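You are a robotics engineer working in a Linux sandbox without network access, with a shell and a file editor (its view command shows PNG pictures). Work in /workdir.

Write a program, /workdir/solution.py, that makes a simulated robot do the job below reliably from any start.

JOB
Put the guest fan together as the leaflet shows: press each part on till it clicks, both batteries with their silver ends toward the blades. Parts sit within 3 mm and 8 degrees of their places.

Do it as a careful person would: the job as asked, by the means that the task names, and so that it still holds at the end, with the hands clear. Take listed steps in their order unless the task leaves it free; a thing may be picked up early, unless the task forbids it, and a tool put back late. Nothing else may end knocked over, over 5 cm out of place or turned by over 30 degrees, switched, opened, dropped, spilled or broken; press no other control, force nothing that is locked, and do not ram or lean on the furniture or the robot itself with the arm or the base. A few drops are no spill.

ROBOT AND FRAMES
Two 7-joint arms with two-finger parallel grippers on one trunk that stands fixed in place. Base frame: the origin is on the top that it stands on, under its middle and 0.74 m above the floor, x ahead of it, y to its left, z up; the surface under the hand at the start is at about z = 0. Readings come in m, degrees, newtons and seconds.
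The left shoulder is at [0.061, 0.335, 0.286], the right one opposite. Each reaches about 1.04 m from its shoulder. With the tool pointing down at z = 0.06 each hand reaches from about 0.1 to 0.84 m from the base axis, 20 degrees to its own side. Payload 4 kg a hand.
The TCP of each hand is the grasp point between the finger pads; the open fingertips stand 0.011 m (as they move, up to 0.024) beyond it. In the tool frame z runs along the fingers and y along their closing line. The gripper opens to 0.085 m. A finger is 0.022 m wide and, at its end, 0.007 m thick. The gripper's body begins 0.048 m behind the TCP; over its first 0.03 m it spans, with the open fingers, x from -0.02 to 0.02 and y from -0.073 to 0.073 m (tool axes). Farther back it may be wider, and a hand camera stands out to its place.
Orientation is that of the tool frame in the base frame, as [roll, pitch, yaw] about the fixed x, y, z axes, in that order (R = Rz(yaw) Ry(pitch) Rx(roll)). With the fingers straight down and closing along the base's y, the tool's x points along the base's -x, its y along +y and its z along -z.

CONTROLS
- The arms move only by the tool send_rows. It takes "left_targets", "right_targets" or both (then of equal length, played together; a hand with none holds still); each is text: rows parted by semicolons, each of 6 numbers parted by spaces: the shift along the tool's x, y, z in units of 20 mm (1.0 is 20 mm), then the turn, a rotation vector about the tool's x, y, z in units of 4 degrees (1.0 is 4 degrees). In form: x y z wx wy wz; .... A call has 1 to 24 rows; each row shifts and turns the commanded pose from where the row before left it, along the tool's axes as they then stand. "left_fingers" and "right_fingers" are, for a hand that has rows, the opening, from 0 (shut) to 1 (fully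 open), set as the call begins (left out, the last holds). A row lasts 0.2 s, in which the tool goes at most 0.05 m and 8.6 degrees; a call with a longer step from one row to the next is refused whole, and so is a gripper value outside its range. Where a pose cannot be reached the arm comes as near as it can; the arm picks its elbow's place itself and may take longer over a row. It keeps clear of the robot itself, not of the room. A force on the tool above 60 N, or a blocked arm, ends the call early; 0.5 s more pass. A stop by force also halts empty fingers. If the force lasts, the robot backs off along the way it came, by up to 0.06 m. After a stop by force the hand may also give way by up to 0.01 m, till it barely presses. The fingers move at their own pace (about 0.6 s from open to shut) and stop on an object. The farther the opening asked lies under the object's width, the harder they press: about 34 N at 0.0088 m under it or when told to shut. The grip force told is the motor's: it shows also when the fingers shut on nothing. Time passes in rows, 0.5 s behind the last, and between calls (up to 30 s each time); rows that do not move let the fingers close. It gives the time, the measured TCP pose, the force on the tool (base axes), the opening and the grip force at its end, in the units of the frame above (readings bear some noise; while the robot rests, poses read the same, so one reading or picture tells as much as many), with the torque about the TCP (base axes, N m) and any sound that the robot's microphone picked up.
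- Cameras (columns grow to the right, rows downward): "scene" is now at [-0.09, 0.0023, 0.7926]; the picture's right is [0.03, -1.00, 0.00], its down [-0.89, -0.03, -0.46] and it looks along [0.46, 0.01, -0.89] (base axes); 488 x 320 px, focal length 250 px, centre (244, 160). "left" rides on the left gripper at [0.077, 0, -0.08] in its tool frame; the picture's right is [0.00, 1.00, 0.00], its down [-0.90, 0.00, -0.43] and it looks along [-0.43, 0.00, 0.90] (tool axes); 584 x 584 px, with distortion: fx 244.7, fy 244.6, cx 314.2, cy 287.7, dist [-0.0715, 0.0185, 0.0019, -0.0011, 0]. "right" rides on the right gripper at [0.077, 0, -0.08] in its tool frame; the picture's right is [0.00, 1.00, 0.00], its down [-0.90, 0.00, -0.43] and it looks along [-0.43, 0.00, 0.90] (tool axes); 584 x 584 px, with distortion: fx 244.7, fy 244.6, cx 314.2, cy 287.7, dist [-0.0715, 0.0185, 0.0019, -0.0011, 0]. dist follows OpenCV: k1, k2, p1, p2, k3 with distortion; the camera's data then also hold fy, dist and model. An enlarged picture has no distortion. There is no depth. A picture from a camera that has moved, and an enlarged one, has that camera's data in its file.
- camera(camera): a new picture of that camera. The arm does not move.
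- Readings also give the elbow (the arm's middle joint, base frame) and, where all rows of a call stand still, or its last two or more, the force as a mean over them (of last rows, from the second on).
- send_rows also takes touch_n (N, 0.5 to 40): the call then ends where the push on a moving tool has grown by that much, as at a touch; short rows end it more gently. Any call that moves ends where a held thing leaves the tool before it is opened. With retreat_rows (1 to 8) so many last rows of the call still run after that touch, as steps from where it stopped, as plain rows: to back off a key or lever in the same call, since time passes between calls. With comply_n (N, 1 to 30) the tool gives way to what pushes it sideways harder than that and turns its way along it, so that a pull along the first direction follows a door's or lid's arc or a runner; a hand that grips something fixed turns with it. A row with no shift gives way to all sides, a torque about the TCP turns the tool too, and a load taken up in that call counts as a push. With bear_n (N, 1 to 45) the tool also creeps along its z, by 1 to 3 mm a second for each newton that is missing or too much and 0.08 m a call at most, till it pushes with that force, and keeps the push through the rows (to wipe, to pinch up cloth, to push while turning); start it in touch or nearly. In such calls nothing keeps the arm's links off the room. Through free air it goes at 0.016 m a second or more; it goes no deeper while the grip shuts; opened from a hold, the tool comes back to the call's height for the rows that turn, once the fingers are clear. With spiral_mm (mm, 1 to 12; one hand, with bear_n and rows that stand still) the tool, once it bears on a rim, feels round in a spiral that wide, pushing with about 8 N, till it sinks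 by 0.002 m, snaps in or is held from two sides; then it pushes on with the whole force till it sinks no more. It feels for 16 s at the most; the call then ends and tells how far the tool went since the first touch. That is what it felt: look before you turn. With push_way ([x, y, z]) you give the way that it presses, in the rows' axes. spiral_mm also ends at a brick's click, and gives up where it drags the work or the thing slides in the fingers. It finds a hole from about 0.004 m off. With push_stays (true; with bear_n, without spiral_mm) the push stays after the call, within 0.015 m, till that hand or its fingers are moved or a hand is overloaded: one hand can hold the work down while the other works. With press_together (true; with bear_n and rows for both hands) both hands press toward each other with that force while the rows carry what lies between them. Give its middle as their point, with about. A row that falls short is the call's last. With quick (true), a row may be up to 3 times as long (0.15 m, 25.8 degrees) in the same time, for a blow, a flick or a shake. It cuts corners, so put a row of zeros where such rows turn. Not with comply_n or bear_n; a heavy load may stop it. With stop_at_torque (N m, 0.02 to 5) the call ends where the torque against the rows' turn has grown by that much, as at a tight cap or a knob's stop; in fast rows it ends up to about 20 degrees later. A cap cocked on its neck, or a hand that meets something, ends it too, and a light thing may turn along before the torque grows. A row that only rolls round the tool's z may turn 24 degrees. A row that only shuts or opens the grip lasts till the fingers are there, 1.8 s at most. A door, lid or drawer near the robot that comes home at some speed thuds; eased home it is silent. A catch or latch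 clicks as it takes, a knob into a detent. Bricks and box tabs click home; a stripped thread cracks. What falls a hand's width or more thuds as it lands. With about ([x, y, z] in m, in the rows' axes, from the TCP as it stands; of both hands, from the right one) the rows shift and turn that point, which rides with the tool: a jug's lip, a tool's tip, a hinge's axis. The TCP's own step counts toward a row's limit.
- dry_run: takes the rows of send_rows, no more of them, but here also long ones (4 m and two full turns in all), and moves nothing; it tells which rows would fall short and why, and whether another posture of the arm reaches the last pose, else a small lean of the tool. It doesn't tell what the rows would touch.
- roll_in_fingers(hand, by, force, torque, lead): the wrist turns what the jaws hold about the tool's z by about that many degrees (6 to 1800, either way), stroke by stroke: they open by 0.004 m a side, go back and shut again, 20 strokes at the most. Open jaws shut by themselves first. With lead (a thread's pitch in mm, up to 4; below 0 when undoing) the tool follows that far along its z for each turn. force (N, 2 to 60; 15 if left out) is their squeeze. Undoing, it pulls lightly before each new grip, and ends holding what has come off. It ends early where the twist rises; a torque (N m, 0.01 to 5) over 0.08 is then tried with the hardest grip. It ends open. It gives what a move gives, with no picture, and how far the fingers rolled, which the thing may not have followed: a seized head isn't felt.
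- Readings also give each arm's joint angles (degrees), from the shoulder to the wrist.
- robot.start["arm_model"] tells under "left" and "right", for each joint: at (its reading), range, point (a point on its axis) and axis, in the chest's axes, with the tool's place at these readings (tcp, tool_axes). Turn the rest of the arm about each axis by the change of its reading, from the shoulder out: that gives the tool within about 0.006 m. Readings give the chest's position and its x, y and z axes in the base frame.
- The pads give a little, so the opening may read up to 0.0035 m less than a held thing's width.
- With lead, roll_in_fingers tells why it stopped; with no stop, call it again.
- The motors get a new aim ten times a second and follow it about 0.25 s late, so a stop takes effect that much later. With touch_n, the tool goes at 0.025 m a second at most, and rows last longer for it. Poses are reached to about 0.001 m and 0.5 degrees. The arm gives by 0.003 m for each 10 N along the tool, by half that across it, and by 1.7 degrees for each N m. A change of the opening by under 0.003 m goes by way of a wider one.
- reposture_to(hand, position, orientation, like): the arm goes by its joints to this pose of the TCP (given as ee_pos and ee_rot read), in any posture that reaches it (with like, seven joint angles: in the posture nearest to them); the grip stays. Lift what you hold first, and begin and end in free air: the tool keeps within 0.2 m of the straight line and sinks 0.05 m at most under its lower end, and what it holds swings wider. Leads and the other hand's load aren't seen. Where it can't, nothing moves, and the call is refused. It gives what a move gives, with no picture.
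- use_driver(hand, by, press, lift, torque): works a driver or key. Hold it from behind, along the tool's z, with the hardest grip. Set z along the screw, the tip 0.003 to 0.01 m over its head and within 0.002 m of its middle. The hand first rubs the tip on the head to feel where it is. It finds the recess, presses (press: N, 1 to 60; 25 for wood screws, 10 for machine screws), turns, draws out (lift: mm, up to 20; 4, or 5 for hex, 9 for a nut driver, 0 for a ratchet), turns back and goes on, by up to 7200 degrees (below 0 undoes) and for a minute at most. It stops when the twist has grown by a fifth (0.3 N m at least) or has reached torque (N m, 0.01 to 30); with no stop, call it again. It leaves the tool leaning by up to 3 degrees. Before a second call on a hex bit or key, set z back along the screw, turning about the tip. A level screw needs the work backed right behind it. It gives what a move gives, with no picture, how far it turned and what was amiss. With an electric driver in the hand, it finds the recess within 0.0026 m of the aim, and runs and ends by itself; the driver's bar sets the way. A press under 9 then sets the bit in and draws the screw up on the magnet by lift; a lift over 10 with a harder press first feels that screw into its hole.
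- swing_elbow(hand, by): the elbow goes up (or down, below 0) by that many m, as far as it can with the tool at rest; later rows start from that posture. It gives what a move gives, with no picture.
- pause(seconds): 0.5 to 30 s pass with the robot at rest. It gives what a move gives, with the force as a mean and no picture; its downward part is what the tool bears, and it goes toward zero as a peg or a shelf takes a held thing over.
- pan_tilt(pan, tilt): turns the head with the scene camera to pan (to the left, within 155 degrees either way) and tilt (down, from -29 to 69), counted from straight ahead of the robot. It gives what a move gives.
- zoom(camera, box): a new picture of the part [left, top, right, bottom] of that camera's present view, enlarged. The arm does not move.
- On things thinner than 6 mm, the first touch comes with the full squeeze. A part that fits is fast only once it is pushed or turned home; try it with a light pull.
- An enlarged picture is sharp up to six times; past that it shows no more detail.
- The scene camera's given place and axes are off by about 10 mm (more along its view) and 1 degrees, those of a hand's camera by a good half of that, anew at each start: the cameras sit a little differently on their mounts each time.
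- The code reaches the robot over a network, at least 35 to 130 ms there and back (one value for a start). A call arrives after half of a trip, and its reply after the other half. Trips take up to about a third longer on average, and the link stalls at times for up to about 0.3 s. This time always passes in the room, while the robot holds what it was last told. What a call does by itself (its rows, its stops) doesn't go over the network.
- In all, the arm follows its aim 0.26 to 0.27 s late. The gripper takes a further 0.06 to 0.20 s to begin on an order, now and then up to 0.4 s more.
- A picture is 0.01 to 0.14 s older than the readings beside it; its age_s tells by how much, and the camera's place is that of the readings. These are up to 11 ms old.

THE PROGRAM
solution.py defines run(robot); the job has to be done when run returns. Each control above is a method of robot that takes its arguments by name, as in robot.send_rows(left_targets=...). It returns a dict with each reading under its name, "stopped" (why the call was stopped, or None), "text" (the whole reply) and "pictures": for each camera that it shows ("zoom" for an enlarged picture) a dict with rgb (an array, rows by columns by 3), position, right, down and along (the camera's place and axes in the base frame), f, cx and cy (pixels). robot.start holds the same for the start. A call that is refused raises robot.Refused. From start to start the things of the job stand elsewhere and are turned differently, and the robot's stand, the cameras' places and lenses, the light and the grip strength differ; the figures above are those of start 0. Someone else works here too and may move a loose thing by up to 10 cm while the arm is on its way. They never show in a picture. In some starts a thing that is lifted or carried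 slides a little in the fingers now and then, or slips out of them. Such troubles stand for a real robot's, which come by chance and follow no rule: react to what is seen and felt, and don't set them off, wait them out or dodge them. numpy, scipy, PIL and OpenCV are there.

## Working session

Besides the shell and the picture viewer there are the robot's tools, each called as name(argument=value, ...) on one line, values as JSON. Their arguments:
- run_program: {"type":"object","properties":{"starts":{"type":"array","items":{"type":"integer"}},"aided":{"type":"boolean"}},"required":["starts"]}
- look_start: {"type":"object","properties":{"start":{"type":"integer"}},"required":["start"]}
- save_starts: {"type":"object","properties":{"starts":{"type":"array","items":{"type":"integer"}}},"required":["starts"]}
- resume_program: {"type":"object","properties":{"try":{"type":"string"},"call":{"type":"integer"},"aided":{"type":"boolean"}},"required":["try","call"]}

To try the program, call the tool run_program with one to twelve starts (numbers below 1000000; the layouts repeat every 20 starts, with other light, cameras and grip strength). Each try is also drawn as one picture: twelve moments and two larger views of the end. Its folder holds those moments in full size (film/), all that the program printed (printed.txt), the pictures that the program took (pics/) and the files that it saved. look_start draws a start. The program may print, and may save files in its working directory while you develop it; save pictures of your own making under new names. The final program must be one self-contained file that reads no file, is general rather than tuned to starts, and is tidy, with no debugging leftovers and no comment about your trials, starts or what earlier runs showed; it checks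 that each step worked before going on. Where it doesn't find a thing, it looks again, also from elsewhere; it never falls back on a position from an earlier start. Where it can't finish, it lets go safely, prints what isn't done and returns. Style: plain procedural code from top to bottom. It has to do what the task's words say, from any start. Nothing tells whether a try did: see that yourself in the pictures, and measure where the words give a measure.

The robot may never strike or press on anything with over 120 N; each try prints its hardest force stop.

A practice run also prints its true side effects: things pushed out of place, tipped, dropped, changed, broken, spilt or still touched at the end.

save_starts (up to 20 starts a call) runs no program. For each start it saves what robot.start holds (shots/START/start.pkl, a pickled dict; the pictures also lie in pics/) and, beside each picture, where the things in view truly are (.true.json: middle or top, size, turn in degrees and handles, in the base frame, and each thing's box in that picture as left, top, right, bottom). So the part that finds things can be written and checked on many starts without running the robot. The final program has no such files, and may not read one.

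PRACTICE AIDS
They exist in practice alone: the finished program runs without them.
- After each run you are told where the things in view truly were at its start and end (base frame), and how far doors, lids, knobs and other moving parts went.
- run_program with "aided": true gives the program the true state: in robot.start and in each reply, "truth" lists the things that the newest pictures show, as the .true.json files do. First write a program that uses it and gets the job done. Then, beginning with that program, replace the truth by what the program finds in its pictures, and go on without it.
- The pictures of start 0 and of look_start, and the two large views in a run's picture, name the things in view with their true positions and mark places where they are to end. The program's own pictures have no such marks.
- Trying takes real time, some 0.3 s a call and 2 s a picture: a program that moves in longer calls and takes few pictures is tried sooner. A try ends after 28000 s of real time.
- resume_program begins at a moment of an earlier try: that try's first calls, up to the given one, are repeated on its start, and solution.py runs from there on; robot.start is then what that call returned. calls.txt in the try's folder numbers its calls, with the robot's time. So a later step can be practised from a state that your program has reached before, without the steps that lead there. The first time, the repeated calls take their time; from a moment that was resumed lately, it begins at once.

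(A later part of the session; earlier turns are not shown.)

```bash
cd /workdir; cat src/p4.py
```

```text
# ---------------------------------------------------------------- keeping clear of things

def obstacles(but=None, but_kind=None):
    """Points along the upper edges of all that stands on the table."""
    things = [(thing["kind"], thing["pose"]) for thing in state["things"] if thing is not but and thing["kind"] != but_kind]
    things += [("body", state["body"])] + [(STEPS[step][0], seat_of(step)) for step in range(state["step"])]
    return np.concatenate([placed(pose, FOOTPRINTS[kind]) for kind, pose in things])


def near(points, position, distance):
    return points[np.linalg.norm(points[:, :2] - position[:2], axis=1) < distance]


def finger_gap(tool, opening, points, width=0.0):
    """How near the fingers come to these points while they close from this opening to that width."""
    x, y, z = placed(inverse(tool), points).T
    above = fingertip(opening) - z
    outer = opening / 2 + np.interp(above, [0.002, 0.006, 0.02, 0.07], [0.007, 0.012, 0.014, 0.05])
    return float(np.max([abs(x) - FINGER_HALF_WIDTH, abs(y) - outer, width / 2 - abs(y), -above], axis=0).min(initial=1.0))


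def lowest_corner(tool, opening):
    """The height of the lowest corner of the fingers."""
    corners = [[a * FINGER_HALF_WIDTH, b * (opening / 2 + 0.007), fingertip(opening)] for a in (1, -1) for b in (1, -1)]
    return float(placed(tool, corners)[:, 2].min())


def hand_gap(tool, points):
    """How near the gripper's body and its camera come to the table or to these points."""
    middles, radii = placed(tool, HAND_BALLS[2:, :3]), HAND_BALLS[2:, 3]
    distances = np.linalg.norm(middles[:, None] - points, axis=2).min(1, initial=1.0)
    return float((np.minimum(distances, middles[:, 2] - TRAY_FLOOR) - radii).min())


def tallest_under(tool, points):
    """The height of the tallest of these points under the held part; 0 if there is none."""
    length, radius = PARTS[state["held"]["kind"]]["plan"]
    position, axes = chain(tool, state["held"]["in_hand"])
    x, y, _ = ((points - position) @ turn("z", heading(axes[:, 0]))).T
    return float(points[np.hypot(np.maximum(abs(x) - length, 0), y) < radius + 0.007, 2].max(initial=0.0))


def exposure(poses, points):
    """The length of a route with the held part. Stretches over other things, where it could not fall softly, count sixfold."""
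    return sum(apart(before, pose) * (1 + 5 * (tallest_under(pose, points) > 0)) for before, pose in zip(poses, poses[1:]))


def clear_route(hand, start, goal):
    """A route for the held part that leads round the other things where that is easy."""
    points, widest = obstacles(), max(0.38, abs(start[0][1]), abs(goal[0][1])) + 0.01
    routes = [route(hand, start, goal, bow) for bow in (0, 0.035, -0.035, 0.07, -0.07, 0.12, -0.12)]
    routes = routes[:1] + [poses for poses in routes[1:] if max(abs(p[1]) for p, _ in poses) < widest]
    return min(routes, key=lambda poses: exposure([start] + poses, points) + 0.05 * max(strain(hand, pose) for pose in poses))


def skim_height(start, goal):
    """The lowest that the held part's foot may be on the straight way between these poses of the tool."""
    held, points, poses = state["held"], obstacles(), between(start, goal, 14)
    height = max(tallest_under(pose, points) for pose in poses) + 0.007
    while height < CARRY_HEIGHT and min(finger_gap(raised(pose, height - chain(pose, held["in_hand"])[0][2]), held["grip"]["width"], points)
                                        for pose in poses) < 0.005:
        height += 0.003
    return min(height, CARRY_HEIGHT)


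# ---------------------------------------------------------------- choosing grips

def make_grip(kind, yaw, lean, shift, slack, width=None):
    """A way to hold a part: the tool's pose in the part's frame, and the opening to come down with."""
    part = PARTS[kind]
    width = width or part["width"]
    R = tool_axes(yaw, lean)
    low_corner = FINGER_HALF_WIDTH * abs(R[2, 0]) - shift * R[2, 0]
    tips = max(part["tip"], part["least"] + low_corner) * UP + shift * R[:, 0]
    cost = (lean / 20) ** 2 + (abs(shift) / 0.004) ** 2 * (kind != "switch cap") + (0.014 - slack) / 0.006
    return dict(pose=(tips - fingertip(width) * R[:, 2], R), width=width, opening=width + slack, cost=cost,
                name=(kind, yaw, lean, shift, width))


def grips_for(kind):
    leans = {"cover": (-12, 0, 12, 25, 38), "battery": (-10, 0, 10)}.get(kind, (-15, -8, 0, 8, 15, 22))
    shifts = {"switch cap": (-0.0042, 0.0042, 0.006), "cover": (0,), "battery": (-0.002, 0, 0.002)}.get(kind, (-0.003, 0, 0.003))
    return [make_grip(kind, yaw, lean, shift, slack) for yaw in ((0, 180) if kind == "battery" else (0,))
            for lean in leans for shift in shifts for slack in (0.012, 0.005)]


def spare_grips_for(kind):
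    """Grips that do for moving a part to a better place, though not for fitting it."""
    if kind == "battery":
        return [make_grip(kind, yaw, lean, shift, 0.012, width=0.051)
                for yaw in (90, -90) for lean in (-15, 0, 15, 25) for shift in (-0.005, 0, 0.005)]
    if kind == "cover":
        return [make_grip(kind, 0, lean, shift, 0.008) for lean in (-10, 0, 10) for shift in (-0.02, 0.02)]
    return []


def tipped_grips_for(kind):
    """Grips round the middle of a part that has tipped over."""
    part = PARTS[kind]
    if kind == "cover":
        ways = [(turn("x", roll) @ tool_axes(0, lean), 0.0175) for roll in (90, -90) for lean in (-15, 0, 15)]
        holds = [(0, -0.004, 0.0), (0, -0.001, 0.5)]
    else:
        ways = [(tool_axes(0, lean), part["width"]) for lean in range(-180, 180, 10)]
        holds = [(shift, depth, 400 * (0.005 - depth) + 150 * abs(shift)) for shift in (0, 0.004, -0.004, 0.007, -0.007) for depth in (0.002, 0.0035, 0.005)]
    middle = min(part["height"] / 2, 0.009) * UP
    return [dict(pose=(middle + R @ [shift, 0, depth - fingertip(width)], R), width=width, opening=width + slack, cost=cost + (0.014 - slack) / 0.006,
                 name=(kind, "tipped", R[:, 2].round(2), shift, depth))
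            for R, width in ways for shift, depth, cost in holds for slack in (0.012, 0.005)]


def gripping(kind, pose, grip):
    """The tool's pose for this grip on a part at this pose. The pads stay upright where the part leans only slightly."""
    position, axes = chain(pose, grip["pose"])
    if abs(axes[2, 1]) > 0.25:
        return position, axes
    levelling = Rotation.align_vectors([axes[:, 1] * [1, 1, 0]], [axes[:, 1]])[0].as_matrix()
    middle = middle_of(kind, pose)
    return middle + levelling @ (position - middle) + abs(axes[2, 1]) * grip["width"] / 2 * UP, levelling @ axes


def most_upright(kind, grip):
    """The most upright pose in which a part held thus can be let go, relative to a place on the table."""
    turns = [turn("x", roll) @ tool_axes(0, lean) for roll in ((0, 50, -50) if kind == "cover" else (0,)) for lean in range(-50, 51, 10)]
    choices = []
    for R in [grip["pose"][1]] + turns:
        part = chain((np.zeros(3), R), inverse(grip["pose"]))
        lift = -min(lowest_of(kind, part), lowest_corner((np.zeros(3), R), grip["width"]))
        if hand_gap((lift * UP, R), np.zeros((0, 3))) > 0:
            choices.append((tilt_of(part) / 10 + 600 * (lowest_of(kind, part) + lift), (np.array([0, 0, part[0][2] + lift]), part[1])))
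    return min(choices, key=lambda choice: choice[0])


def best_rescue(thing):
    """The cost, hand, grip and turn for picking up a part that leans, lies on something or has tipped over."""
    kind, pose = thing["kind"], thing["pose"]
    tipped = tilt_of(pose) > 40
    if tipped and kind in ("rotor", "guard"):
        return np.inf, None, None, None
    points = near(obstacles(but=thing), pose[0], 0.2)
    close, floor = near(points, pose[0], 0.075), max(floor_at(pose[0]), lowest_of(kind, pose))
    spins = PARTS[kind]["spins"]
    choices = [(np.inf, None, None, None)]
    for grip in tipped_grips_for(kind) if tipped else grips_for(kind) + spare_grips_for(kind):
        tools = [(spin, gripping(kind, spun(pose, spin), grip)) for spin in spins]
        tools = [(spin, tool) for spin, tool in tools if tool[1][2, 2] < -0.65 and abs(tool[1][2, 1]) < (0.2 if tipped else 0.55)
                 and lowest_corner(tool, grip["opening"]) > floor + 0.0012 and hand_gap(tool, points) > 0]
        left_over = most_upright(kind, grip)[0] if tools else 0
        for spin, tool in tools:
            crowding = max(0.0, 0.003 - finger_gap(tool, grip["opening"], close, grip["width"]))
            cost = grip["cost"] + left_over + 30 * chain(spun(pose, spin), grip["pose"])[1][2, 1] ** 2 + min(25.0, (crowding / 0.001) ** 2)
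            choices += [(cost + max(strain(hand, tool), strain(hand, raised(tool, 0.065))) + 6 * failures(hand, tool), hand, grip, spin) for hand in HANDS]
    return min(choices, key=lambda choice: choice[0])


def slot_height(grip, spin):
    """How far above its seat the switch cap is when the fingers are about to meet the guard or the cover."""
    edges = np.array([[-0.0087, 0, 0.0222], [-0.011, 0, 0.0254], [0.009, 0, 0.018]])
    pose = chain((np.zeros(3), turn("z", spin)), grip["pose"])
    for height in np.arange(0.005, 0.03, 0.0005):
        if finger_gap(raised(pose, height), grip["opening"], edges) > 0.001:
            break
    return height


def failures(hand, tool):
    """How often this hand has failed in about this pose during the present step."""
    return sum(hand == other and np.linalg.norm(tool[0] - bad[0]) < 0.03 and np.trace(tool[1].T @ bad[1]) > 2.85
               for other, bad in state["failed"])


def easiest_spin(hand, pose, grip, spins, points=None):
    """The cost and the turn with which the hand best holds a part at this pose."""
    choices = []
    for spin in spins:
        tool = chain(spun(pose, spin), grip["pose"])
        cost = max(strain(hand, tool), strain(hand, raised(tool, 0.065)))
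        if points is not None and cost < 30:
            cost += min(12.0, (max(0.0, 0.004 - finger_gap(tool, grip["opening"], points)) / 0.0016) ** 2)
            cost += 6 * failures(hand, tool)
        choices.append((cost, spin))
    return min(choices)


def easiest_seating(hand, grip, step):
    kind = STEPS[step][0]
    if kind != "switch cap":
        return easiest_spin(hand, seat_of(step), grip, PARTS[kind]["spins"])
    return min((easiest_spin(hand, seat_of(step), grip, [spin])[0] + (slot_height(grip, spin) / 0.008) ** 3, spin)
               for spin in (0, 180))


def best_pick(thing, grips, step=None):
    """The cost, hand, grip and turn for picking a thing up; with a step, for fitting it too."""
    points = near(obstacles(but=thing), thing["pose"][0], 0.075)
    choices = []
    for hand in HANDS:
        for grip in grips:
            cost, spin = easiest_spin(hand, thing["pose"], grip, PARTS[thing["kind"]]["spins"], points)
            if step is not None and cost < 30:
                cost += easiest_seating(hand, grip, step)[0]
            choices.append((cost + grip["cost"] + 0.4 * state["parked"][hand], hand, grip, spin))
    return min(choices, key=lambda choice: choice[0])


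def free_spots(kind, close_to):
    """Places on the bare table or on a tray with room for this part, the nearest and most central first."""
    points, room = obstacles(), sum(PARTS[kind]["plan"]) + 0.025
    spots = [np.array([x, y, 0.0]) for x in np.arange(0.16, 0.47, 0.02) for y in np.arange(-0.36, 0.37, 0.02)]
    if state["leaflet"] is not None:
        spots = [spot for spot in spots if placed(inverse(state["leaflet"]), spot)[0] < -room - 0.03]
    spots = [spot + floor_at(spot) * UP for spot in spots if not len(near(points, spot, room))]
    return sorted(spots, key=lambda spot: np.linalg.norm((spot - close_to)[:2]) + 3 * max(0.0, abs(spot[1]) - 0.16))


def stopovers(hand):
    """Poses to set the held part down at, the best first: near by, and easy to fit from."""
    held, here, points = state["held"], held_pose(hand)[0], obstacles()
    kind, lying = held["kind"], most_upright(held["kind"], held["grip"])[1]
    upright, best = [grip for grip in grips_for(kind) if grip["cost"] < 0.4], []
    for spot in free_spots(kind, here)[:60:8]:
        choices = []
        for spin in range(0, 360, 30):
            pose = chain((spot, turn("z", spin)), lying)
            tool = tool_for(pose)
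            cost = max(strain(hand, tool), strain(hand, raised(tool, 0.065))) + 5 * np.linalg.norm(spot - here)
            cost += 20 * (hand_gap(tool, points) < 0 or finger_gap(tool, held["grip"]["opening"], points) < 0.005)
            if len(PARTS[kind]["spins"]) < 3 and cost < 10:
                cost += min(10.0, best_pick(dict(kind=kind, pose=(spot, turn("z", spin))), upright, held["step"])[0]) - 10
            choices.append((cost, pose))
        best.append(min(choices, key=lambda choice: choice[0]))
    return [pose for cost, pose in sorted(best, key=lambda choice: choice[0]) if cost < 20]


# ---------------------------------------------------------------- handling parts

def holding(hand):
    held = state["held"]
    return held is not None and reading(hand, "finger_force") > 8 and \
        -0.004 < reading(hand, "gripper_width") - held["grip"]["width"] < 0.003


def tool_for(part_pose):
    """The tool's pose that has the held part at this pose."""
    return chain(part_pose, inverse(state["held"]["in_hand"]))


def held_pose(hand):
    return chain(measured(hand), state["held"]["in_hand"])


def push(hand):
    return reading(hand, "wrist_force")[2]


def pick_up(hand, thing, grip, spin):
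    kind, pose, pictures = thing["kind"], thing["pose"], []
    tool = gripping(kind, spun(pose, spin), grip)
    state["last_place"] = pose[0]
    travel(hand, drawn_back(tool, 0.085), opening=grip["opening"], rest=2)
    if lies_well(kind, pose):
        pictures.append(look(hand, kind, pose, 0.025))
        pose = measure_part(kind, pose, pictures[0])
        tool = gripping(kind, spun(pose, spin), grip)
    clear = placed(pose, SHAPES[kind]["points"])[:, 2].max() + 0.008 - lowest_corner(tool, grip["opening"])
    move(hand, [drawn_back(tool, clear)], step=0.02, rest=2)
    pictures.append(look(hand, kind, pose, 0.006))
    thing["pose"] = confirm_part(kind, pose, pictures)
    pose = spun(thing["pose"], spin)
    tool = gripping(kind, pose, grip)
    state["failed"].append((hand, tool))
    move(hand, [drawn_back(tool, clear)], step=0.01)
    if follow(hand, [tool], step=0.003, touch_n=4):
        short = measured(hand)[0][2] - tool[0][2]
        if short > 0.002:
            raise Trouble("a finger came down on something beside the %s" % kind)
        tool = raised(tool, max(0.0, short) + 0.001)
        move(hand, [tool])
    settle(hand, tool, within=0.0005, tries=4)
    set_fingers(hand, 0.0)
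    found, nominal = chain(inverse(measured(hand)), pose), inverse(grip["pose"])
    lean = np.degrees(Rotation.from_matrix(found[1] @ nominal[1].T).as_rotvec()[1])
    in_hand = (np.array([found[0][0], nominal[0][1], found[0][2]]), turn("y", lean) @ nominal[1])
    state["held"] = dict(kind=kind, step=state["step"], hand=hand, grip=grip, spin=spin, in_hand=in_hand, as_gripped=in_hand)
    state["things"] = [other for other in state["things"] if other is not thing]
    check_held(hand)
    state["failed"].pop()
    move(hand, [raised(state["aim"][hand], CARRY_HEIGHT - min(pose[0][2], lowest_of(kind, pose)))], step=0.012)


def carry(hand, part_pose):
    """Bring the held part over this pose."""
    lift_to(hand, measured(hand)[0][2] + CARRY_HEIGHT - held_pose(hand)[0][2] - 0.002)
    travel(hand, tool_for(raised(part_pose, CARRY_HEIGHT - part_pose[0][2])))
    if not holding(hand):
        raise Trouble("the %s is no longer held" % state["held"]["kind"])


def let_go(hand):
    """Take the load off the fingers, open them a little and draw them up."""
    if push(hand) > 3:
        follow(hand, [raised(state["aim"][hand], min(0.008, (push(hand) - 2) / 3000))])
    set_fingers(hand, state["held"]["grip"]["width"] + 0.008)
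    state["held"] = None
    move(hand, [drawn_back(state["aim"][hand], 0.03)], step=0.008)
    lift_to(hand, 0.11)


def set_down(hand):
    """Stand the held part on a free place of the table or of a tray, as upright as the grip allows."""
    kind = state["held"]["kind"]
    for pose in stopovers(hand)[:4]:
        state["last_place"] = pose[0]
        carry(hand, pose)
        if not follow(hand, [tool_for(raised(pose, 0.01))], step=0.005, touch_n=3):
            follow(hand, [tool_for(raised(pose, -0.008))], step=0.0015, touch_n=3)
        position, axes = held_pose(hand)
        if position[2] < pose[0][2] + 0.007:
            let_go(hand)
            state["things"].append(dict(kind=kind, pose=(np.r_[position[:2], floor_at(position)], turn("z", heading(axes[:, 0])))))
            return
    raise Trouble("there is no free place for the %s" % kind)


def line_up(hand, step, spin, height, aside=0.0):
    """Bring the held part this high over its seat, looking at the fan and at the part on the way."""
    lift_to(hand, measured(hand)[0][2] + CARRY_HEIGHT - held_pose(hand)[0][2] - 0.002)
    measure_body(hand, tool_for(raised(spun(seat_of(step), spin), CARRY_HEIGHT - STEPS[step][2])))
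    check_held(hand)
    seat, here = chain(seat_of(step), (np.array([0, aside, 0]), turn("z", spin))), state["aim"][hand]
    low = max(height + seat[0][2], skim_height(here, tool_for(seat)))
    note("skim", round(low * 1e3), (placed(inverse(state["body"]), held_pose(hand)[0]) * 1e3).round())
    move(hand, [raised(here, low - held_pose(hand)[0][2])], step=0.012)
    move(hand, [tool_for(raised(seat, low - seat[0][2]))], step=0.015)
    move(hand, [tool_for(raised(seat, height))], step=0.005, touch_n=5, rest=2)
    check_held(hand)
    move(hand, [tool_for(raised(seat, height))], step=0.005)
    settle(hand, tool_for(raised(seat, height)))
    return seat


def press(hand, above_seat):
    """Push down till it clicks. above_seat() tells how far the part still has to go. Returns whether it clicked."""
    follow(hand, [raised(state["aim"][hand], -above_seat() - 0.001)], step=0.001, touch_n=9)
    for _ in range(30):
        trace(hand, above_seat())
        if clicked() and push(hand) > 6 or push(hand) > (28 if above_seat() < 0.008 else 14) or above_seat() < -0.005:
            break
        follow(hand, [raised(state["aim"][hand], -0.001)], rest=1)
    return clicked()


def press_on(hand, step):
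    """Press the held part home and let go of it."""
    kind, _, seat_height = STEPS[step]
    for aside in (0.0, 0.0008, -0.0008):
        spin = easiest_seating(hand, state["held"]["grip"], step)[1]
        seat = line_up(hand, step, spin, PARTS[kind]["entry"] + 0.005 - seat_height, aside)
        if press(hand, lambda: held_pose(hand)[0][2] - seat[0][2]):
            let_go(hand)
            return
        move(hand, [raised(state["aim"][hand], 0.025)], step=0.005)
    raise Trouble("the %s does not click" % kind)


def set_on_stem(hand, step):
    """The fingers do not fit between guard and cover, so the switch cap is first set loosely on its stem."""
    grip = state["held"]["grip"]
    spin = easiest_seating(hand, grip, step)[1]
    seat = line_up(hand, step, spin, slot_height(grip, spin) + 0.007)
    lowest = tool_for(raised(seat, slot_height(grip, wrap(heading(seat[1][:, 0]) - heading(state["body"][1][:, 0])))))
    follow(hand, [lowest], step=0.001, touch_n=2.5)
    lowest = raised(lowest, max(0.0, measured(hand)[0][2] - lowest[0][2]))
    if settle(hand, lowest, within=0.00035, tries=14) > 0.001:
        raise Trouble("the switch cap does not come over its stem")
    let_go(hand)


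def best_poke(step):
    """The cost, the hand and its pose relative to the seat for pressing the switch cap with a corner of the shut fingers."""
    choices = []
    for yaw, lean, along in ((180, 36, -0.0003), (180, 31, -0.0016), (0, -33, -0.001), (0, 51, 0.0006)):
        for roll in (-15, 0, 15):
            R = turn("x", roll) @ tool_axes(yaw, lean)
            corner = R @ [-np.sign(lean) * FINGER_HALF_WIDTH, 0, fingertip(0.0)]
            touch = (np.array([along, 0, PARTS["switch cap"]["height"]]) - corner, R)
            tool = chain(seat_of(step), touch)
            for hand in HANDS:
                cost = max(strain(hand, tool), strain(hand, raised(tool, 0.07))) + 0.4 * state["parked"][hand]
                choices.append((cost + abs(roll) / 8 + (lean < 0) + 200 * abs(along) + 6 * failures(hand, tool), hand, touch))
    return min(choices, key=lambda choice: choice[0])


def poke_home(step):
    """Press the switch cap home where it stands on its stem."""
    cost, hand, touch = best_poke(step)
    note("poke", round(cost, 1), hand, touch[1][:, 2].round(2))
    state["failed"].append((hand, chain(seat_of(step), touch)))
    for shift in (0.0, 0.0008, -0.0008):
        set_fingers(hand, 0.0)
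        measure_body(hand, raised(chain(seat_of(step), touch), 0.07))
        move(hand, [raised(chain(seat_of(step), touch), 0.07)])
        move(hand, [raised(chain(seat_of(step), touch), 0.016)], step=0.005, touch_n=5)
        tool = chain(seat_of(step), (touch[0] + [shift, 0, 0], touch[1]))
        move(hand, [raised(tool, 0.012)], step=0.005)
        settle(hand, raised(tool, 0.012))
        home = press(hand, lambda: measured(hand)[0][2] - tool[0][2])
        move(hand, [raised(state["aim"][hand], 0.025)], step=0.008)
        move(hand, [raised(tool, 0.07)], step=0.02)
        if home:
            return
    raise Trouble("the switch cap does not click")


def fit_part(step, careful):
    """One try at a step of the leaflet. It ends with a click, or with the part moved to a better place."""
    kind = STEPS[step][0]
    candidates = [thing for thing in state["things"] if thing["kind"] == kind and lies_well(kind, thing["pose"])]
    if careful or not candidates:
        thing = search_for(kind)
        candidates = [thing] if thing else [other for other in state["things"] if other["kind"] == kind]
    if not candidates:
        raise Trouble("the %s is nowhere to be seen" % kind)
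    thing = candidates[0]
    if kind == "switch cap" and apart(thing["pose"], seat_of(step)) < 0.005 and tilt_of(thing["pose"]) < 30:
        poke_home(step)
        return
    if lies_well(kind, thing["pose"]):
        picks = [(best_pick(thing, grips_for(kind), step), thing) for thing in candidates]
        (cost, hand, grip, spin), thing = min(picks, key=lambda pick: pick[0][0])
        spare = best_pick(thing, grips_for(kind) + spare_grips_for(kind)) if cost > 8 else [np.inf]
        stopover = spare[0] + 5 < cost
    else:
        spare, stopover = best_rescue(thing), True
    if stopover:
        cost, hand, grip, spin = spare
    if cost > 4 or stopover: note("plan", kind, round(cost, 1), hand, grip and grip["name"][1:], spin, "stopover" * bool(stopover))
    if cost > 45:
        state["mistaken"].append((kind, thing["pose"][0]))
        raise Trouble("there is no way to grip the %s" % kind)
    pick_up(hand, thing, grip, spin)
    if stopover:
        set_down(hand)
    elif kind == "switch cap":
        set_on_stem(hand, step)
        if not clicked():
            poke_home(step)
    else:
        press_on(hand, step)


def make_safe():
    """Set down what is held, open the hands and take them up."""
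    held = state["held"]
    if held and held["step"] == state["step"] and holding(held["hand"]):
        set_down(held["hand"])
    if state["held"]:
        state["last_place"] = held_pose(held["hand"])[0]
        let_go(held["hand"])
    for hand in HANDS:
        if state["aim"][hand][0][2] < 0.08:
            follow(hand, [drawn_back(state["aim"][hand], 0.012)], step=0.005)
            set_fingers(hand, reading(hand, "gripper_width") + 0.012 * (reading(hand, "gripper_width") > 0.005))
        park(hand)


def run(robot):
    state.update(robot=robot, reading=robot.start, heard=[], parked=dict.fromkeys(HANDS, False), leaflet=None, body=None,
                 things=[], hints={}, held=None, failed=[], mistaken=[], last_place=np.zeros(3), step=0, mounts={})
    state["aim"] = {hand: measured(hand) for hand in HANDS}
    lost_track, tries = True, 0
    while state["step"] < len(STEPS) and tries < 12:
        tries += 1
        try:
            if lost_track:
                make_safe()
                survey()
            fit_part(state["step"], careful=tries > 1)
            lost_track = False
        except (Trouble, robot.Refused) as trouble:
            print("Trying again:", trouble)
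            lost_track = True
        if clicked():
            state.update(step=state["step"] + 1, heard=[], failed=[], mistaken=[])
            tries = 0
    for _ in range(3):
        try:
            make_safe()
            break
        except (Trouble, robot.Refused) as trouble:
            print("While taking the hands away:", trouble)
    left_over = [kind for kind, _, _ in STEPS[state["step"]:]]
    print("Not fitted: " + ", ".join(left_over) if left_over else "The fan is put together.")
```

```bash
cd /workdir; cat src/p2.py src/p3.py
```

```text
# ---------------------------------------------------------------- pictures

def project(picture, points):
    """Pixels of points in the base frame."""
    d = points - picture["position"]
    depth = np.maximum(d @ picture["along"], 1e-3)
    x, y = d @ picture["right"] / depth, d @ picture["down"] / depth
    if "dist" in picture:
        k1, k2, p1, p2, k3 = picture["dist"]
        r2 = np.minimum(x * x + y * y, 4.0)
        g = 1 + k1 * r2 + k2 * r2 ** 2 + k3 * r2 ** 3
        x, y = x * g + 2 * p1 * x * y + p2 * (r2 + 2 * x * x), y * g + p1 * (r2 + 2 * y * y) + 2 * p2 * x * y
    return np.stack([picture["cx"] + picture["f"] * x, picture["cy"] + picture.get("fy", picture["f"]) * y], -1)


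def camera_axes(picture):
    return np.c_[picture["right"], picture["down"], picture["along"]]


def with_pose(picture, position, axes):
    return dict(picture, position=position, right=axes[:, 0], down=axes[:, 1], along=axes[:, 2])


def corrected(picture, mount):
    """The picture with its camera shifted and turned by the error of its mount."""
    axes = camera_axes(picture)
    return with_pose(picture, picture["position"] + axes @ mount[:3], axes @ Rotation.from_rotvec(mount[3:6]).as_matrix())


def enlarge(camera, view, points):
    """An enlarged picture of that camera that holds these points."""
    height, width = view["rgb"].shape[:2]
    pixels = project(view, points)
    low, high = pixels.min(0), pixels.max(0)
    half = np.clip((high - low) / 2, 8, [width / 2, height / 2])
    middle = np.clip((low + high) / 2, half, [width, height] - half)
    box = [int(round(v)) for v in np.r_[middle - half, middle + half]]
    return call("zoom", camera=camera, box=box)["pictures"]["zoom"]


def ray_to_plane(picture, pixel, height):
    """The point at this height that a pixel of an enlarged picture shows."""
    ray = camera_axes(picture) @ [(pixel[0] - picture["cx"]) / picture["f"], (pixel[1] - picture["cy"]) / picture["f"], 1]
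    return picture["position"] + ray * (height - picture["position"][2]) / ray[2]


def camera_in_tool(hand):
    start = state["robot"].start
    view = start["pictures"][hand]
    return chain(inverse(measured(hand, start)), (view["position"], camera_axes(view)))


def on_hand(hand, picture):
    """A picture of the hand's camera with its true place, the tool's pose, and the fingers that stand in the way."""
    tool = chain((picture["position"], camera_axes(picture)), inverse(camera_in_tool(hand)))
    return dict(corrected(picture, state["mounts"].get(hand, np.zeros(6))), tool=tool,
                in_front=[(tool, finger_planes(reading(hand, "gripper_width")))])


def hand_view(hand, tool):
    """The hand's camera as it stands with the tool at this pose, without taking a picture."""
    return on_hand(hand, with_pose(state["robot"].start["pictures"][hand], *chain(tool, camera_in_tool(hand))))


def close_up(hand, points, margin):
    """An enlarged picture by the hand's camera of these points and of a margin round them."""
    around = np.concatenate([points + margin * towards(angle) for angle in range(0, 360, 45)])
    return on_hand(hand, enlarge(hand, hand_view(hand, measured(hand)), around))


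# ---------------------------------------------------------------- shapes

def circle(radius, height, count=48):
    angles = np.arange(count) * 2 * np.pi / count
    return np.c_[radius * np.cos(angles), radius * np.sin(angles), np.full(count, float(height))]


def lathe(*profile, count=48):
    """The corners of a round solid with this outline of (radius, height)."""
    return np.concatenate([circle(radius, height, count) for radius, height in profile])


def slab(x0, x1, half_width, height, radius):
    """The corners of a level rectangle that is rounded by radius."""
    centres = [(x1 - radius, half_width - radius), (x0 + radius, half_width - radius),
               (x0 + radius, radius - half_width), (x1 - radius, radius - half_width)]
    return np.array([[x, y, height] + radius * towards(90 * i + angle)
                     for i, (x, y) in enumerate(centres) for angle in (0, 22.5, 45, 67.5, 90)])


def along_edges(starts, ends, spacing):
    """Points along these edges, their directions and the number of each one's edge."""
    lengths = np.linalg.norm(ends - starts, axis=1)
    counts = np.maximum(1, np.round(lengths / spacing)).astype(int)
    edge = np.repeat(np.arange(len(starts)), counts)
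    share = (np.arange(len(edge)) - np.repeat(np.cumsum(counts) - counts, counts) + 0.5) / counts[edge]
    return starts[edge] + share[:, None] * (ends - starts)[edge], ((ends - starts) / lengths[:, None])[edge], edge


def outline(*loops):
    """Points in m along closed lines given in mm."""
    return np.concatenate([along_edges(corners, np.roll(corners, -1, axis=0), 2.0)[0] for corners in loops]) / 1000


def shape(solids, lines=(), spacing=1.0):
    """The edges of convex solids and of closed lines drawn on them, all given in mm."""
    rows, planes = [], []
    for corners in solids:
        hull = ConvexHull(corners)
        planes.append(np.unique(hull.equations.round(6), axis=0) * [1, 1, 1, 0.001])
        face, side = np.nonzero(hull.neighbors > np.arange(len(hull.neighbors))[:, None])
        one, other = hull.equations[face, :3], hull.equations[hull.neighbors[face, side], :3]
        bend = (one * other).sum(1)
        bent = bend < 0.99999
        points, ways, edge = along_edges(corners[hull.simplices[face, (side + 1) % 3]][bent],
                                         corners[hull.simplices[face, (side + 2) % 3]][bent], spacing)
        rows.append(np.c_[points / 1000, ways, one[bent][edge], other[bent][edge], bend[bent][edge] < 0.88])
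    for corners in lines:
        points, ways, _ = along_edges(corners, np.roll(corners, -1, axis=0), spacing)
        facing = -1 if corners[0, 2] < 0 else 1
        rows.append(np.c_[points / 1000, ways, np.tile([0, 0, facing, 0, 0, facing, 1], (len(points), 1))])
    rows = np.concatenate(rows)
    return dict(points=rows[:, :3], ways=rows[:, 3:6], faces=rows[:, 6:12].reshape(-1, 2, 3), sharp=rows[:, 12] > 0, planes=planes)


def joined(*pieces):
    """One shape from pairs of a shape and the place of its foot."""
    whole = {key: np.concatenate([piece[key] for piece, _ in pieces]) for key in ("ways", "faces", "sharp")}
    whole["points"] = np.concatenate([piece["points"] + foot for piece, foot in pieces])
    whole["planes"] = [np.c_[planes[:, :3], planes[:, 3] - planes[:, :3] @ foot] for piece, foot in pieces for planes in piece["planes"]]
    return whole


def rounded(radius, low, high, fillet):
    """The outline of a cylinder with rounded edges."""
    corner = [(radius - fillet + fillet * np.sin(a), fillet - fillet * np.cos(a)) for a in np.radians([0, 22.5, 45, 67.5, 90])]
    return [(r, low + h) for r, h in corner] + [(r, high - h) for r, h in corner]


def block(x0, x1, y0, y1, z0, z1):
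    return np.array([[x, y, z] for x in (x0, x1) for y in (y0, y1) for z in (z0, z1)], float)


def bar(x, half_length, half_width, height):
    return np.array([[x + a * half_length, b * half_width, height] for a, b in ((-1, -1), (1, -1), (1, 1), (-1, 1))], float)


def lying(corners):
    """A round solid of a battery's thickness, laid along x."""
    return corners[:, [2, 1, 0]] + [0, 0, 7]


def blade(angle):
    half = [(11, 5.8), (31.4, 11.6), (35.5, 11.5), (40.3, 8), (43.3, 3.5), (44, 0.1)]
    corners = [(x, side * y, 5 + 0.255 * side * y - depth) for x, y in half for side in (1, -1) for depth in (0, 1.2)]
    return np.array(corners) @ turn("z", angle).T


def handle():
    layers = [(3, 0), (0.9, 0.9), (0, 3), (0, 9), (0.23, 10.15), (0.88, 11.12), (1.85, 11.77), (3, 12)]
    return np.concatenate([slab(45, 196.9 - inset, 14.7 - inset, height, 4 - inset) for inset, height in layers])


def cross_mark(middle):
    arm = np.array([[3.55, -1.2, 0], [3.55, 1.2, 0], [1.2, 1.2, 0]])
    return np.concatenate([arm @ turn("z", angle).T for angle in (0, 90, 180, 270)]) + middle * 1000


COVER_SOLIDS = [block(-61.7, 61.7, -14.3, 14.3, 12.3, 17.1)] + [block(-61.85, 61.85, 11.5 * side, 14.45 * side, 0, 16.95) for side in (1, -1)]
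SOCKET = [circle(4.3, -0.01, 24), circle(3.3, -0.01, 24)]
BAY_SOLIDS = [lathe((2.75, 12), (2.75, 17.5), (1.8, 18.7), count=16) + [64, 0, 0]] \
    + [block(x - 2.6, x + 2.6, -5, 5, 12, 23.5) for x in (77.55, 134.55, 191.55)] \
    + [block(x - 2.9, x + 2.9, 7.4 * side, 10.3 * side, 12, 19.7) for x in (88.9, 123.2, 145.9, 180.2) for side in (1, -1)]
SHAPES = {
    "motor": shape([lathe(*rounded(11.95, 0, 17.9, 1.1)), lathe((1.95, 17.9), (1.95, 28.3), (1, 30))], [circle(11, 18.1)], 0.8),
    "rotor": shape([lathe((12, 0), (12, 16.1), (11.35, 16.9)), lathe((2.9, 16.9), (2.9, 21), (1.6, 22))]
                   + [blade(angle) for angle in range(0, 360, 72)], spacing=1.5),
    "rotor cap": shape([lathe((10.5, 0), (10.5, 9.05), (8.5, 11.1))], SOCKET),
    "guard": shape([lathe((56, 0), (56, 13), (53.1, 16.1)), lathe((17.5, 16.1), (17.5, 31.4), (16.8, 32.5))], [circle(49, 16.3)], 2.5),
    "battery": shape([lying(lathe((6.6, -23.7), (7, -23.3), (7, -10.2))), lying(lathe((7, -10.2), (7, 24.7), (6.5, 25.2))),
                      lying(lathe((2.55, -25.2), (2.55, -23.7), count=16))]),
    "cover": shape(COVER_SOLIDS, [bar(x, 0.8, 9, 17.7) for x in range(-12, 13, 4)], 1.2),
    "switch cap": shape([lathe((7, 0), (7, 10.1), (4.7, 12.1))], SOCKET, 0.7),
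    "body": shape([lathe((52.05, 0), (52.05, 24.5), (51, 26.1)), handle()] + BAY_SOLIDS,
                  [circle(49, 26.3)] + [cross_mark(middle) for middle in CROSSES] + [bar(x, 3, 0.95, 12.3) for x in (123.8, 180.8)], 1.6),
}
COVER_FROM_AFAR = shape(COVER_SOLIDS, spacing=2.0)
TRAY_SHAPE = shape([], [slab(-140, 140, 120, 10, 12), slab(-132, 132, 112, 8, 8)], 5.0)
LEAFLET_CORNERS = np.array([[np.tan(np.radians(LEAFLET_LEAN)) * z, y, z] for y, z in
                            ((-LEAFLET_HALF_WIDTH, 0), (LEAFLET_HALF_WIDTH, 0), (LEAFLET_HALF_WIDTH, LEAFLET_TOP), (-LEAFLET_HALF_WIDTH, LEAFLET_TOP))])
LEAFLET_SHAPE = shape([], [LEAFLET_CORNERS * 1000], 5.0)
# Points along the upper edges of each thing, for keeping the fingers and what they hold off it.
FOOTPRINTS = {
    "motor": outline(circle(12, 18), circle(2, 30, 4)),
    "rotor": outline(circle(44, 8), circle(28, 8), circle(12, 17), circle(3, 22, 4)),
    "rotor cap": outline(circle(10.5, 11)),
    "guard": outline(circle(56, 14), circle(51, 16), circle(34, 16), circle(17.5, 32.5)),
    "battery": outline(slab(-25, 25, 7, 10, 1), bar(0, 25, 2, 14)),
    "cover": outline(slab(-62, 62, 14.5, 18, 1), bar(0, 55, 5, 18)),
    "switch cap": outline(circle(7, 12)),
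    "body": np.r_[outline(circle(52, 26), circle(49, 26), circle(31, 1), circle(13, 1), slab(52, 197, 14.5, 12, 1)),
                  np.concatenate([solid[solid[:, 2] > 12] for solid in BAY_SOLIDS]) / 1000],
    "tray": outline(slab(-140, 140, 120, 12, 1), slab(-135, 135, 115, 12, 1)),
}


def fan_shape(step):
    """The body with the parts on it that change its outline, as it is before this step."""
    fitted = [(SHAPES[kind], np.array([along, 0, height])) for kind, along, height in STEPS[3:step]]
    return joined((SHAPES["body"], np.zeros(3)), *fitted)


def finger_planes(opening):
    """The convex solids of the two fingers and of the gripper's body, in the tool frame, with a little to spare."""
    tip, inner = 1000 * fingertip(opening) + 0.6, 500 * opening - 0.3
    pad = [(12, inner, tip), (12, inner + 9, tip), (13, inner, tip - 40), (13, inner + 20, tip - 40), (12, inner + 17, tip - 8)]
    link = [(15, inner + 2, tip - 36), (15, inner + 30, tip - 30), (21, 10, -60), (21, 75, -60)]
    solids = [[(s * x, side * y, z) for x, y, z in piece for s in (1, -1)] for piece in (pad, link) for side in (1, -1)]
    solids.append([(x, y, z) for x in (-38, 38) for y in (-45, 45) for z in (-47, -120)])
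    return [ConvexHull(np.array(solid) / 1000).equations for solid in solids]


def behind(eye, points, solids):
    """Which points are hidden from the eye by these convex solids."""
    hidden = np.zeros(len(points), bool)
    for planes in solids:
        at_eye, at_point = planes[:, :3] @ eye + planes[:, 3] + 1e-4, points @ planes[:, :3].T + planes[:, 3] + 1e-4
        crossing = at_eye / np.where(abs(at_eye - at_point) < 1e-12, 1e-12, at_eye - at_point)
        enter = np.where(at_point < at_eye, crossing, 0).max(1)
        leave = np.where(at_point < at_eye, 1, np.where(at_eye > 0, -1, crossing)).min(1)
        hidden |= np.maximum(enter, 0) < np.minimum(leave, 1)
    return hidden


def contour(picture, model, pose):
    """The points of a shape at which the picture should show an edge, their pixels and the normals there."""
    eye = placed(inverse(pose), picture["position"])
    facing = (model["faces"] * (eye - model["points"])[:, None]).sum(2) > 0
    shown = np.flatnonzero((facing[:, 0] != facing[:, 1]) | facing[:, 0] & model["sharp"])
    shown = shown[~behind(eye, model["points"][shown], model["planes"])]
    for frame, solids in picture.get("in_front", []):
        shown = shown[~behind(placed(inverse(frame), picture["position"]), placed(chain(inverse(frame), pose), model["points"][shown]), solids)]
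    points = model["points"][shown]
    pixels = project(picture, placed(pose, points))
    ways = project(picture, placed(pose, points + 1e-4 * model["ways"][shown])) - pixels
    normals = ways[:, ::-1] * [1, -1] / np.maximum(np.linalg.norm(ways, axis=1), 1e-9)[:, None]
    inside = (pixels > 3).all(1) & (pixels < np.array(picture["rgb"].shape[1::-1]) - 4).all(1)
    return points[inside], pixels[inside], normals[inside]


# ---------------------------------------------------------------- fitting shapes to pictures

def pixels_per_metre(picture, point):
    return picture["f"] / ((point - picture["position"]) @ picture["along"])


def resampled(picture, point, size):
    """The picture with pixels of at least this size at that point, and with the tensor of its colour gradients."""
    factor = min(1.0, round(1 / (size * pixels_per_metre(picture, point)), 1)) or 0.1
    cache = picture.setdefault("cache", {})
    if factor not in cache:
        rgb = cv2.resize(picture["rgb"].astype(np.float32), None, fx=factor, fy=factor, interpolation=cv2.INTER_AREA)
        shade = cv2.GaussianBlur(np.log(rgb + 12), (0, 0), 0.9)
        gx, gy = (cv2.Sobel(shade, cv2.CV_32F, *order, scale=1 / 8) for order in ((1, 0), (0, 1)))
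        tensor = np.stack([(gx * gx - gy * gy).sum(2), 2 * (gx * gy).sum(2)], -1)
        grain = np.sqrt(np.percentile((gx * gx + gy * gy).sum(2)[rgb.max(2) > 0], 35))
        cache[factor] = dict(rgb=rgb, tensor=tensor, faint=2.5 * grain + 0.006, f=picture["f"] * factor, fy=picture["f"] * factor,
                             cx=(picture["cx"] + 0.5) * factor - 0.5, cy=(picture["cy"] + 0.5) * factor - 0.5)
    return dict(picture, **cache[factor])


def edge_strength(picture, tensor, normals):
    """From 0 to 1: how clear an edge with these normals is where the gradients' tensor has these values."""
    nx, ny = normals[..., 0], normals[..., 1]
    across = np.sqrt(np.maximum(tensor[..., 0] * (nx * nx - ny * ny) + tensor[..., 1] * 2 * nx * ny, 0))
    return across / (across + picture["faint"])


def edge_maps(picture, tensor):
    """How clear an edge is at each pixel, for each of twelve directions."""
    return [edge_strength(picture, tensor, towards(angle).astype(np.float32)) for angle in range(0, 180, 15)]


def shift_scores(maps, pixels, normals, radius):
    """For each shift within radius, how well these points lie on edges. The maps have a border of that radius."""
    total = np.zeros((2 * radius + 1, 2 * radius + 1), np.float32)
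    bins = np.round(np.degrees(np.arctan2(normals[:, 1], normals[:, 0])) / 15).astype(int) % 12
    for (column, row), k in zip(np.round(pixels).astype(int).tolist(), bins.tolist()):
        total += maps[k][row:row + 2 * radius + 1, column:column + 2 * radius + 1]
    return total / max(len(pixels), 20)


def search(picture, model, pose, reach, turns=(0,), size=0.0005):
    """How well a shape at best lies on edges, within reach on the table and with one of these turns, and its pose there."""
    middle = placed(pose, model["points"].mean(0))
    picture = resampled(picture, middle, size)
    trials = [(middle + turn("z", angle) @ (pose[0] - middle), turn("z", angle) @ pose[1]) for angle in turns]
    trials = [(trial,) + contour(picture, model, trial)[1:] for trial in trials]
    everywhere = np.round(np.concatenate([pixels for _, pixels, _ in trials])).astype(int)
    if not len(everywhere):
        return 0.0, pose
    radius = int(np.ceil(reach * pixels_per_metre(picture, middle)))
    low, high = everywhere.min(0), everywhere.max(0) + 2 * radius + 1
    maps = edge_maps(picture, np.pad(picture["tensor"], ((radius, radius), (radius, radius), (0, 0)))[low[1]:high[1], low[0]:high[0]])
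    best = (0.0, pose)
    for trial, pixels, normals in trials:
        _, score, _, shift = cv2.minMaxLoc(shift_scores(maps, np.round(pixels) - low, normals, radius))
        if score > best[0]:
            moved = ray_to_plane(picture, project(picture, middle) + shift - radius, middle[2])
            best = (score, (trial[0] + moved - middle, trial[1]))
    return best


def nearest_edges(picture, pixels, normals, window):
    """For each pixel the offset along its normal to the best edge near by, and how clear that edge is."""
    offsets = np.arange(-window - 0.5, window + 0.75, 0.5)
    samples = (pixels[:, None] + normals[:, None] * offsets[None, :, None]).astype(np.float32)
    tensor = cv2.remap(picture["tensor"], samples[..., 0], samples[..., 1], cv2.INTER_CUBIC)
    strength = edge_strength(picture, tensor, normals[:, None])
    left, here, right = strength[:, :-2], strength[:, 1:-1], strength[:, 2:]
    peaks = here * ((here >= left) & (here > right))
    best = (peaks * (1 - 0.4 * (offsets[1:-1] / window) ** 2)).argmax(1)
    left, here, right, peaks = (a[np.arange(len(best)), best] for a in (left, here, right, peaks))
    return offsets[1:-1][best] + np.clip(0.25 * (right - left) / np.maximum(2 * here - left - right, 1e-6), -0.25, 0.25), peaks


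def displaced(pose, change, frame=None):
    """The pose shifted and turned (in radians) along and about the axes of a frame, or else its own."""
    frame = pose if frame is None else frame
    return chain(chain(frame, (change[:3], Rotation.from_rotvec(change[3:]).as_matrix())), chain(inverse(frame), pose))


def refine(pictures, model, pose, freedom, frame=None, size=0.00018):
    """Draw a shape onto the edges of these pictures. Returns its pose and, for each picture, how well it agrees.

    freedom: how far the pose may be off along and about the axes of the frame, in m and degrees.
    """
    spread = np.array(freedom, float) * [1, 1, 1, np.pi / 180, np.pi / 180, np.pi / 180]
    change = np.zeros(6)
    for coarseness, window in ((2, 4), (2, 2.5), (1, 4), (1, 2.5), (1, 2)):
        now, rows, misses, weights, agreement = displaced(pose, change, frame), [], [], [], []
        for picture in pictures:
            picture = resampled(picture, pose[0], size * coarseness)
            points, pixels, normals = contour(picture, model, now)
            if len(points) < 12:
                agreement.append(0.0)
                continue
            offsets, clarity = nearest_edges(picture, pixels, normals, window)
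            nudged = [project(picture, placed(displaced(pose, change + 1e-5 * axis, frame), points)) for axis in np.eye(6)]
            rows.append(np.stack([((other - pixels) * normals).sum(1) / 1e-5 for other in nudged], 1) * spread)
            misses.append(offsets)
            weights.append(clarity ** 2)
            agreement.append(float(np.mean(np.clip(2.5 * clarity - 0.6, 0, 1) * np.exp(-(offsets / 1.5) ** 2))))
        if not rows:
            break
        rows, misses, weights = np.concatenate(rows), np.concatenate(misses), np.concatenate(weights)
        so_far, step = change / np.maximum(spread, 1e-12), np.zeros(6)
        for _ in range(6):
            weighted = rows.T * 0.15 * weights / (1 + ((misses - rows @ step) / (0.35 * window)) ** 2) ** 2
            step = np.linalg.solve(weighted @ rows + np.eye(6), weighted @ misses - so_far)
        change = change + step * spread
    return displaced(pose, change, frame), agreement


def locate(pictures, model, guess, reach, swing, freedom):
    """Find a shape within reach of a guess and within swing of its turn. Returns its agreements and its pose."""
    extent = np.linalg.norm(model["points"] - model["points"].mean(0), axis=1).max()
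    pose = guess
    for size in (0.001, 0.0004):
        step = 1.5 * np.degrees(size / extent)
        count = int(np.ceil(swing / step))
        pose = search(pictures[-1], model, pose, reach, np.arange(-count, count + 1) * step, size)[1]
        reach, swing = min(reach, 0.004), min(swing, step)
    pose, agreement = refine(pictures, model, pose, freedom)
    return agreement, pose
```

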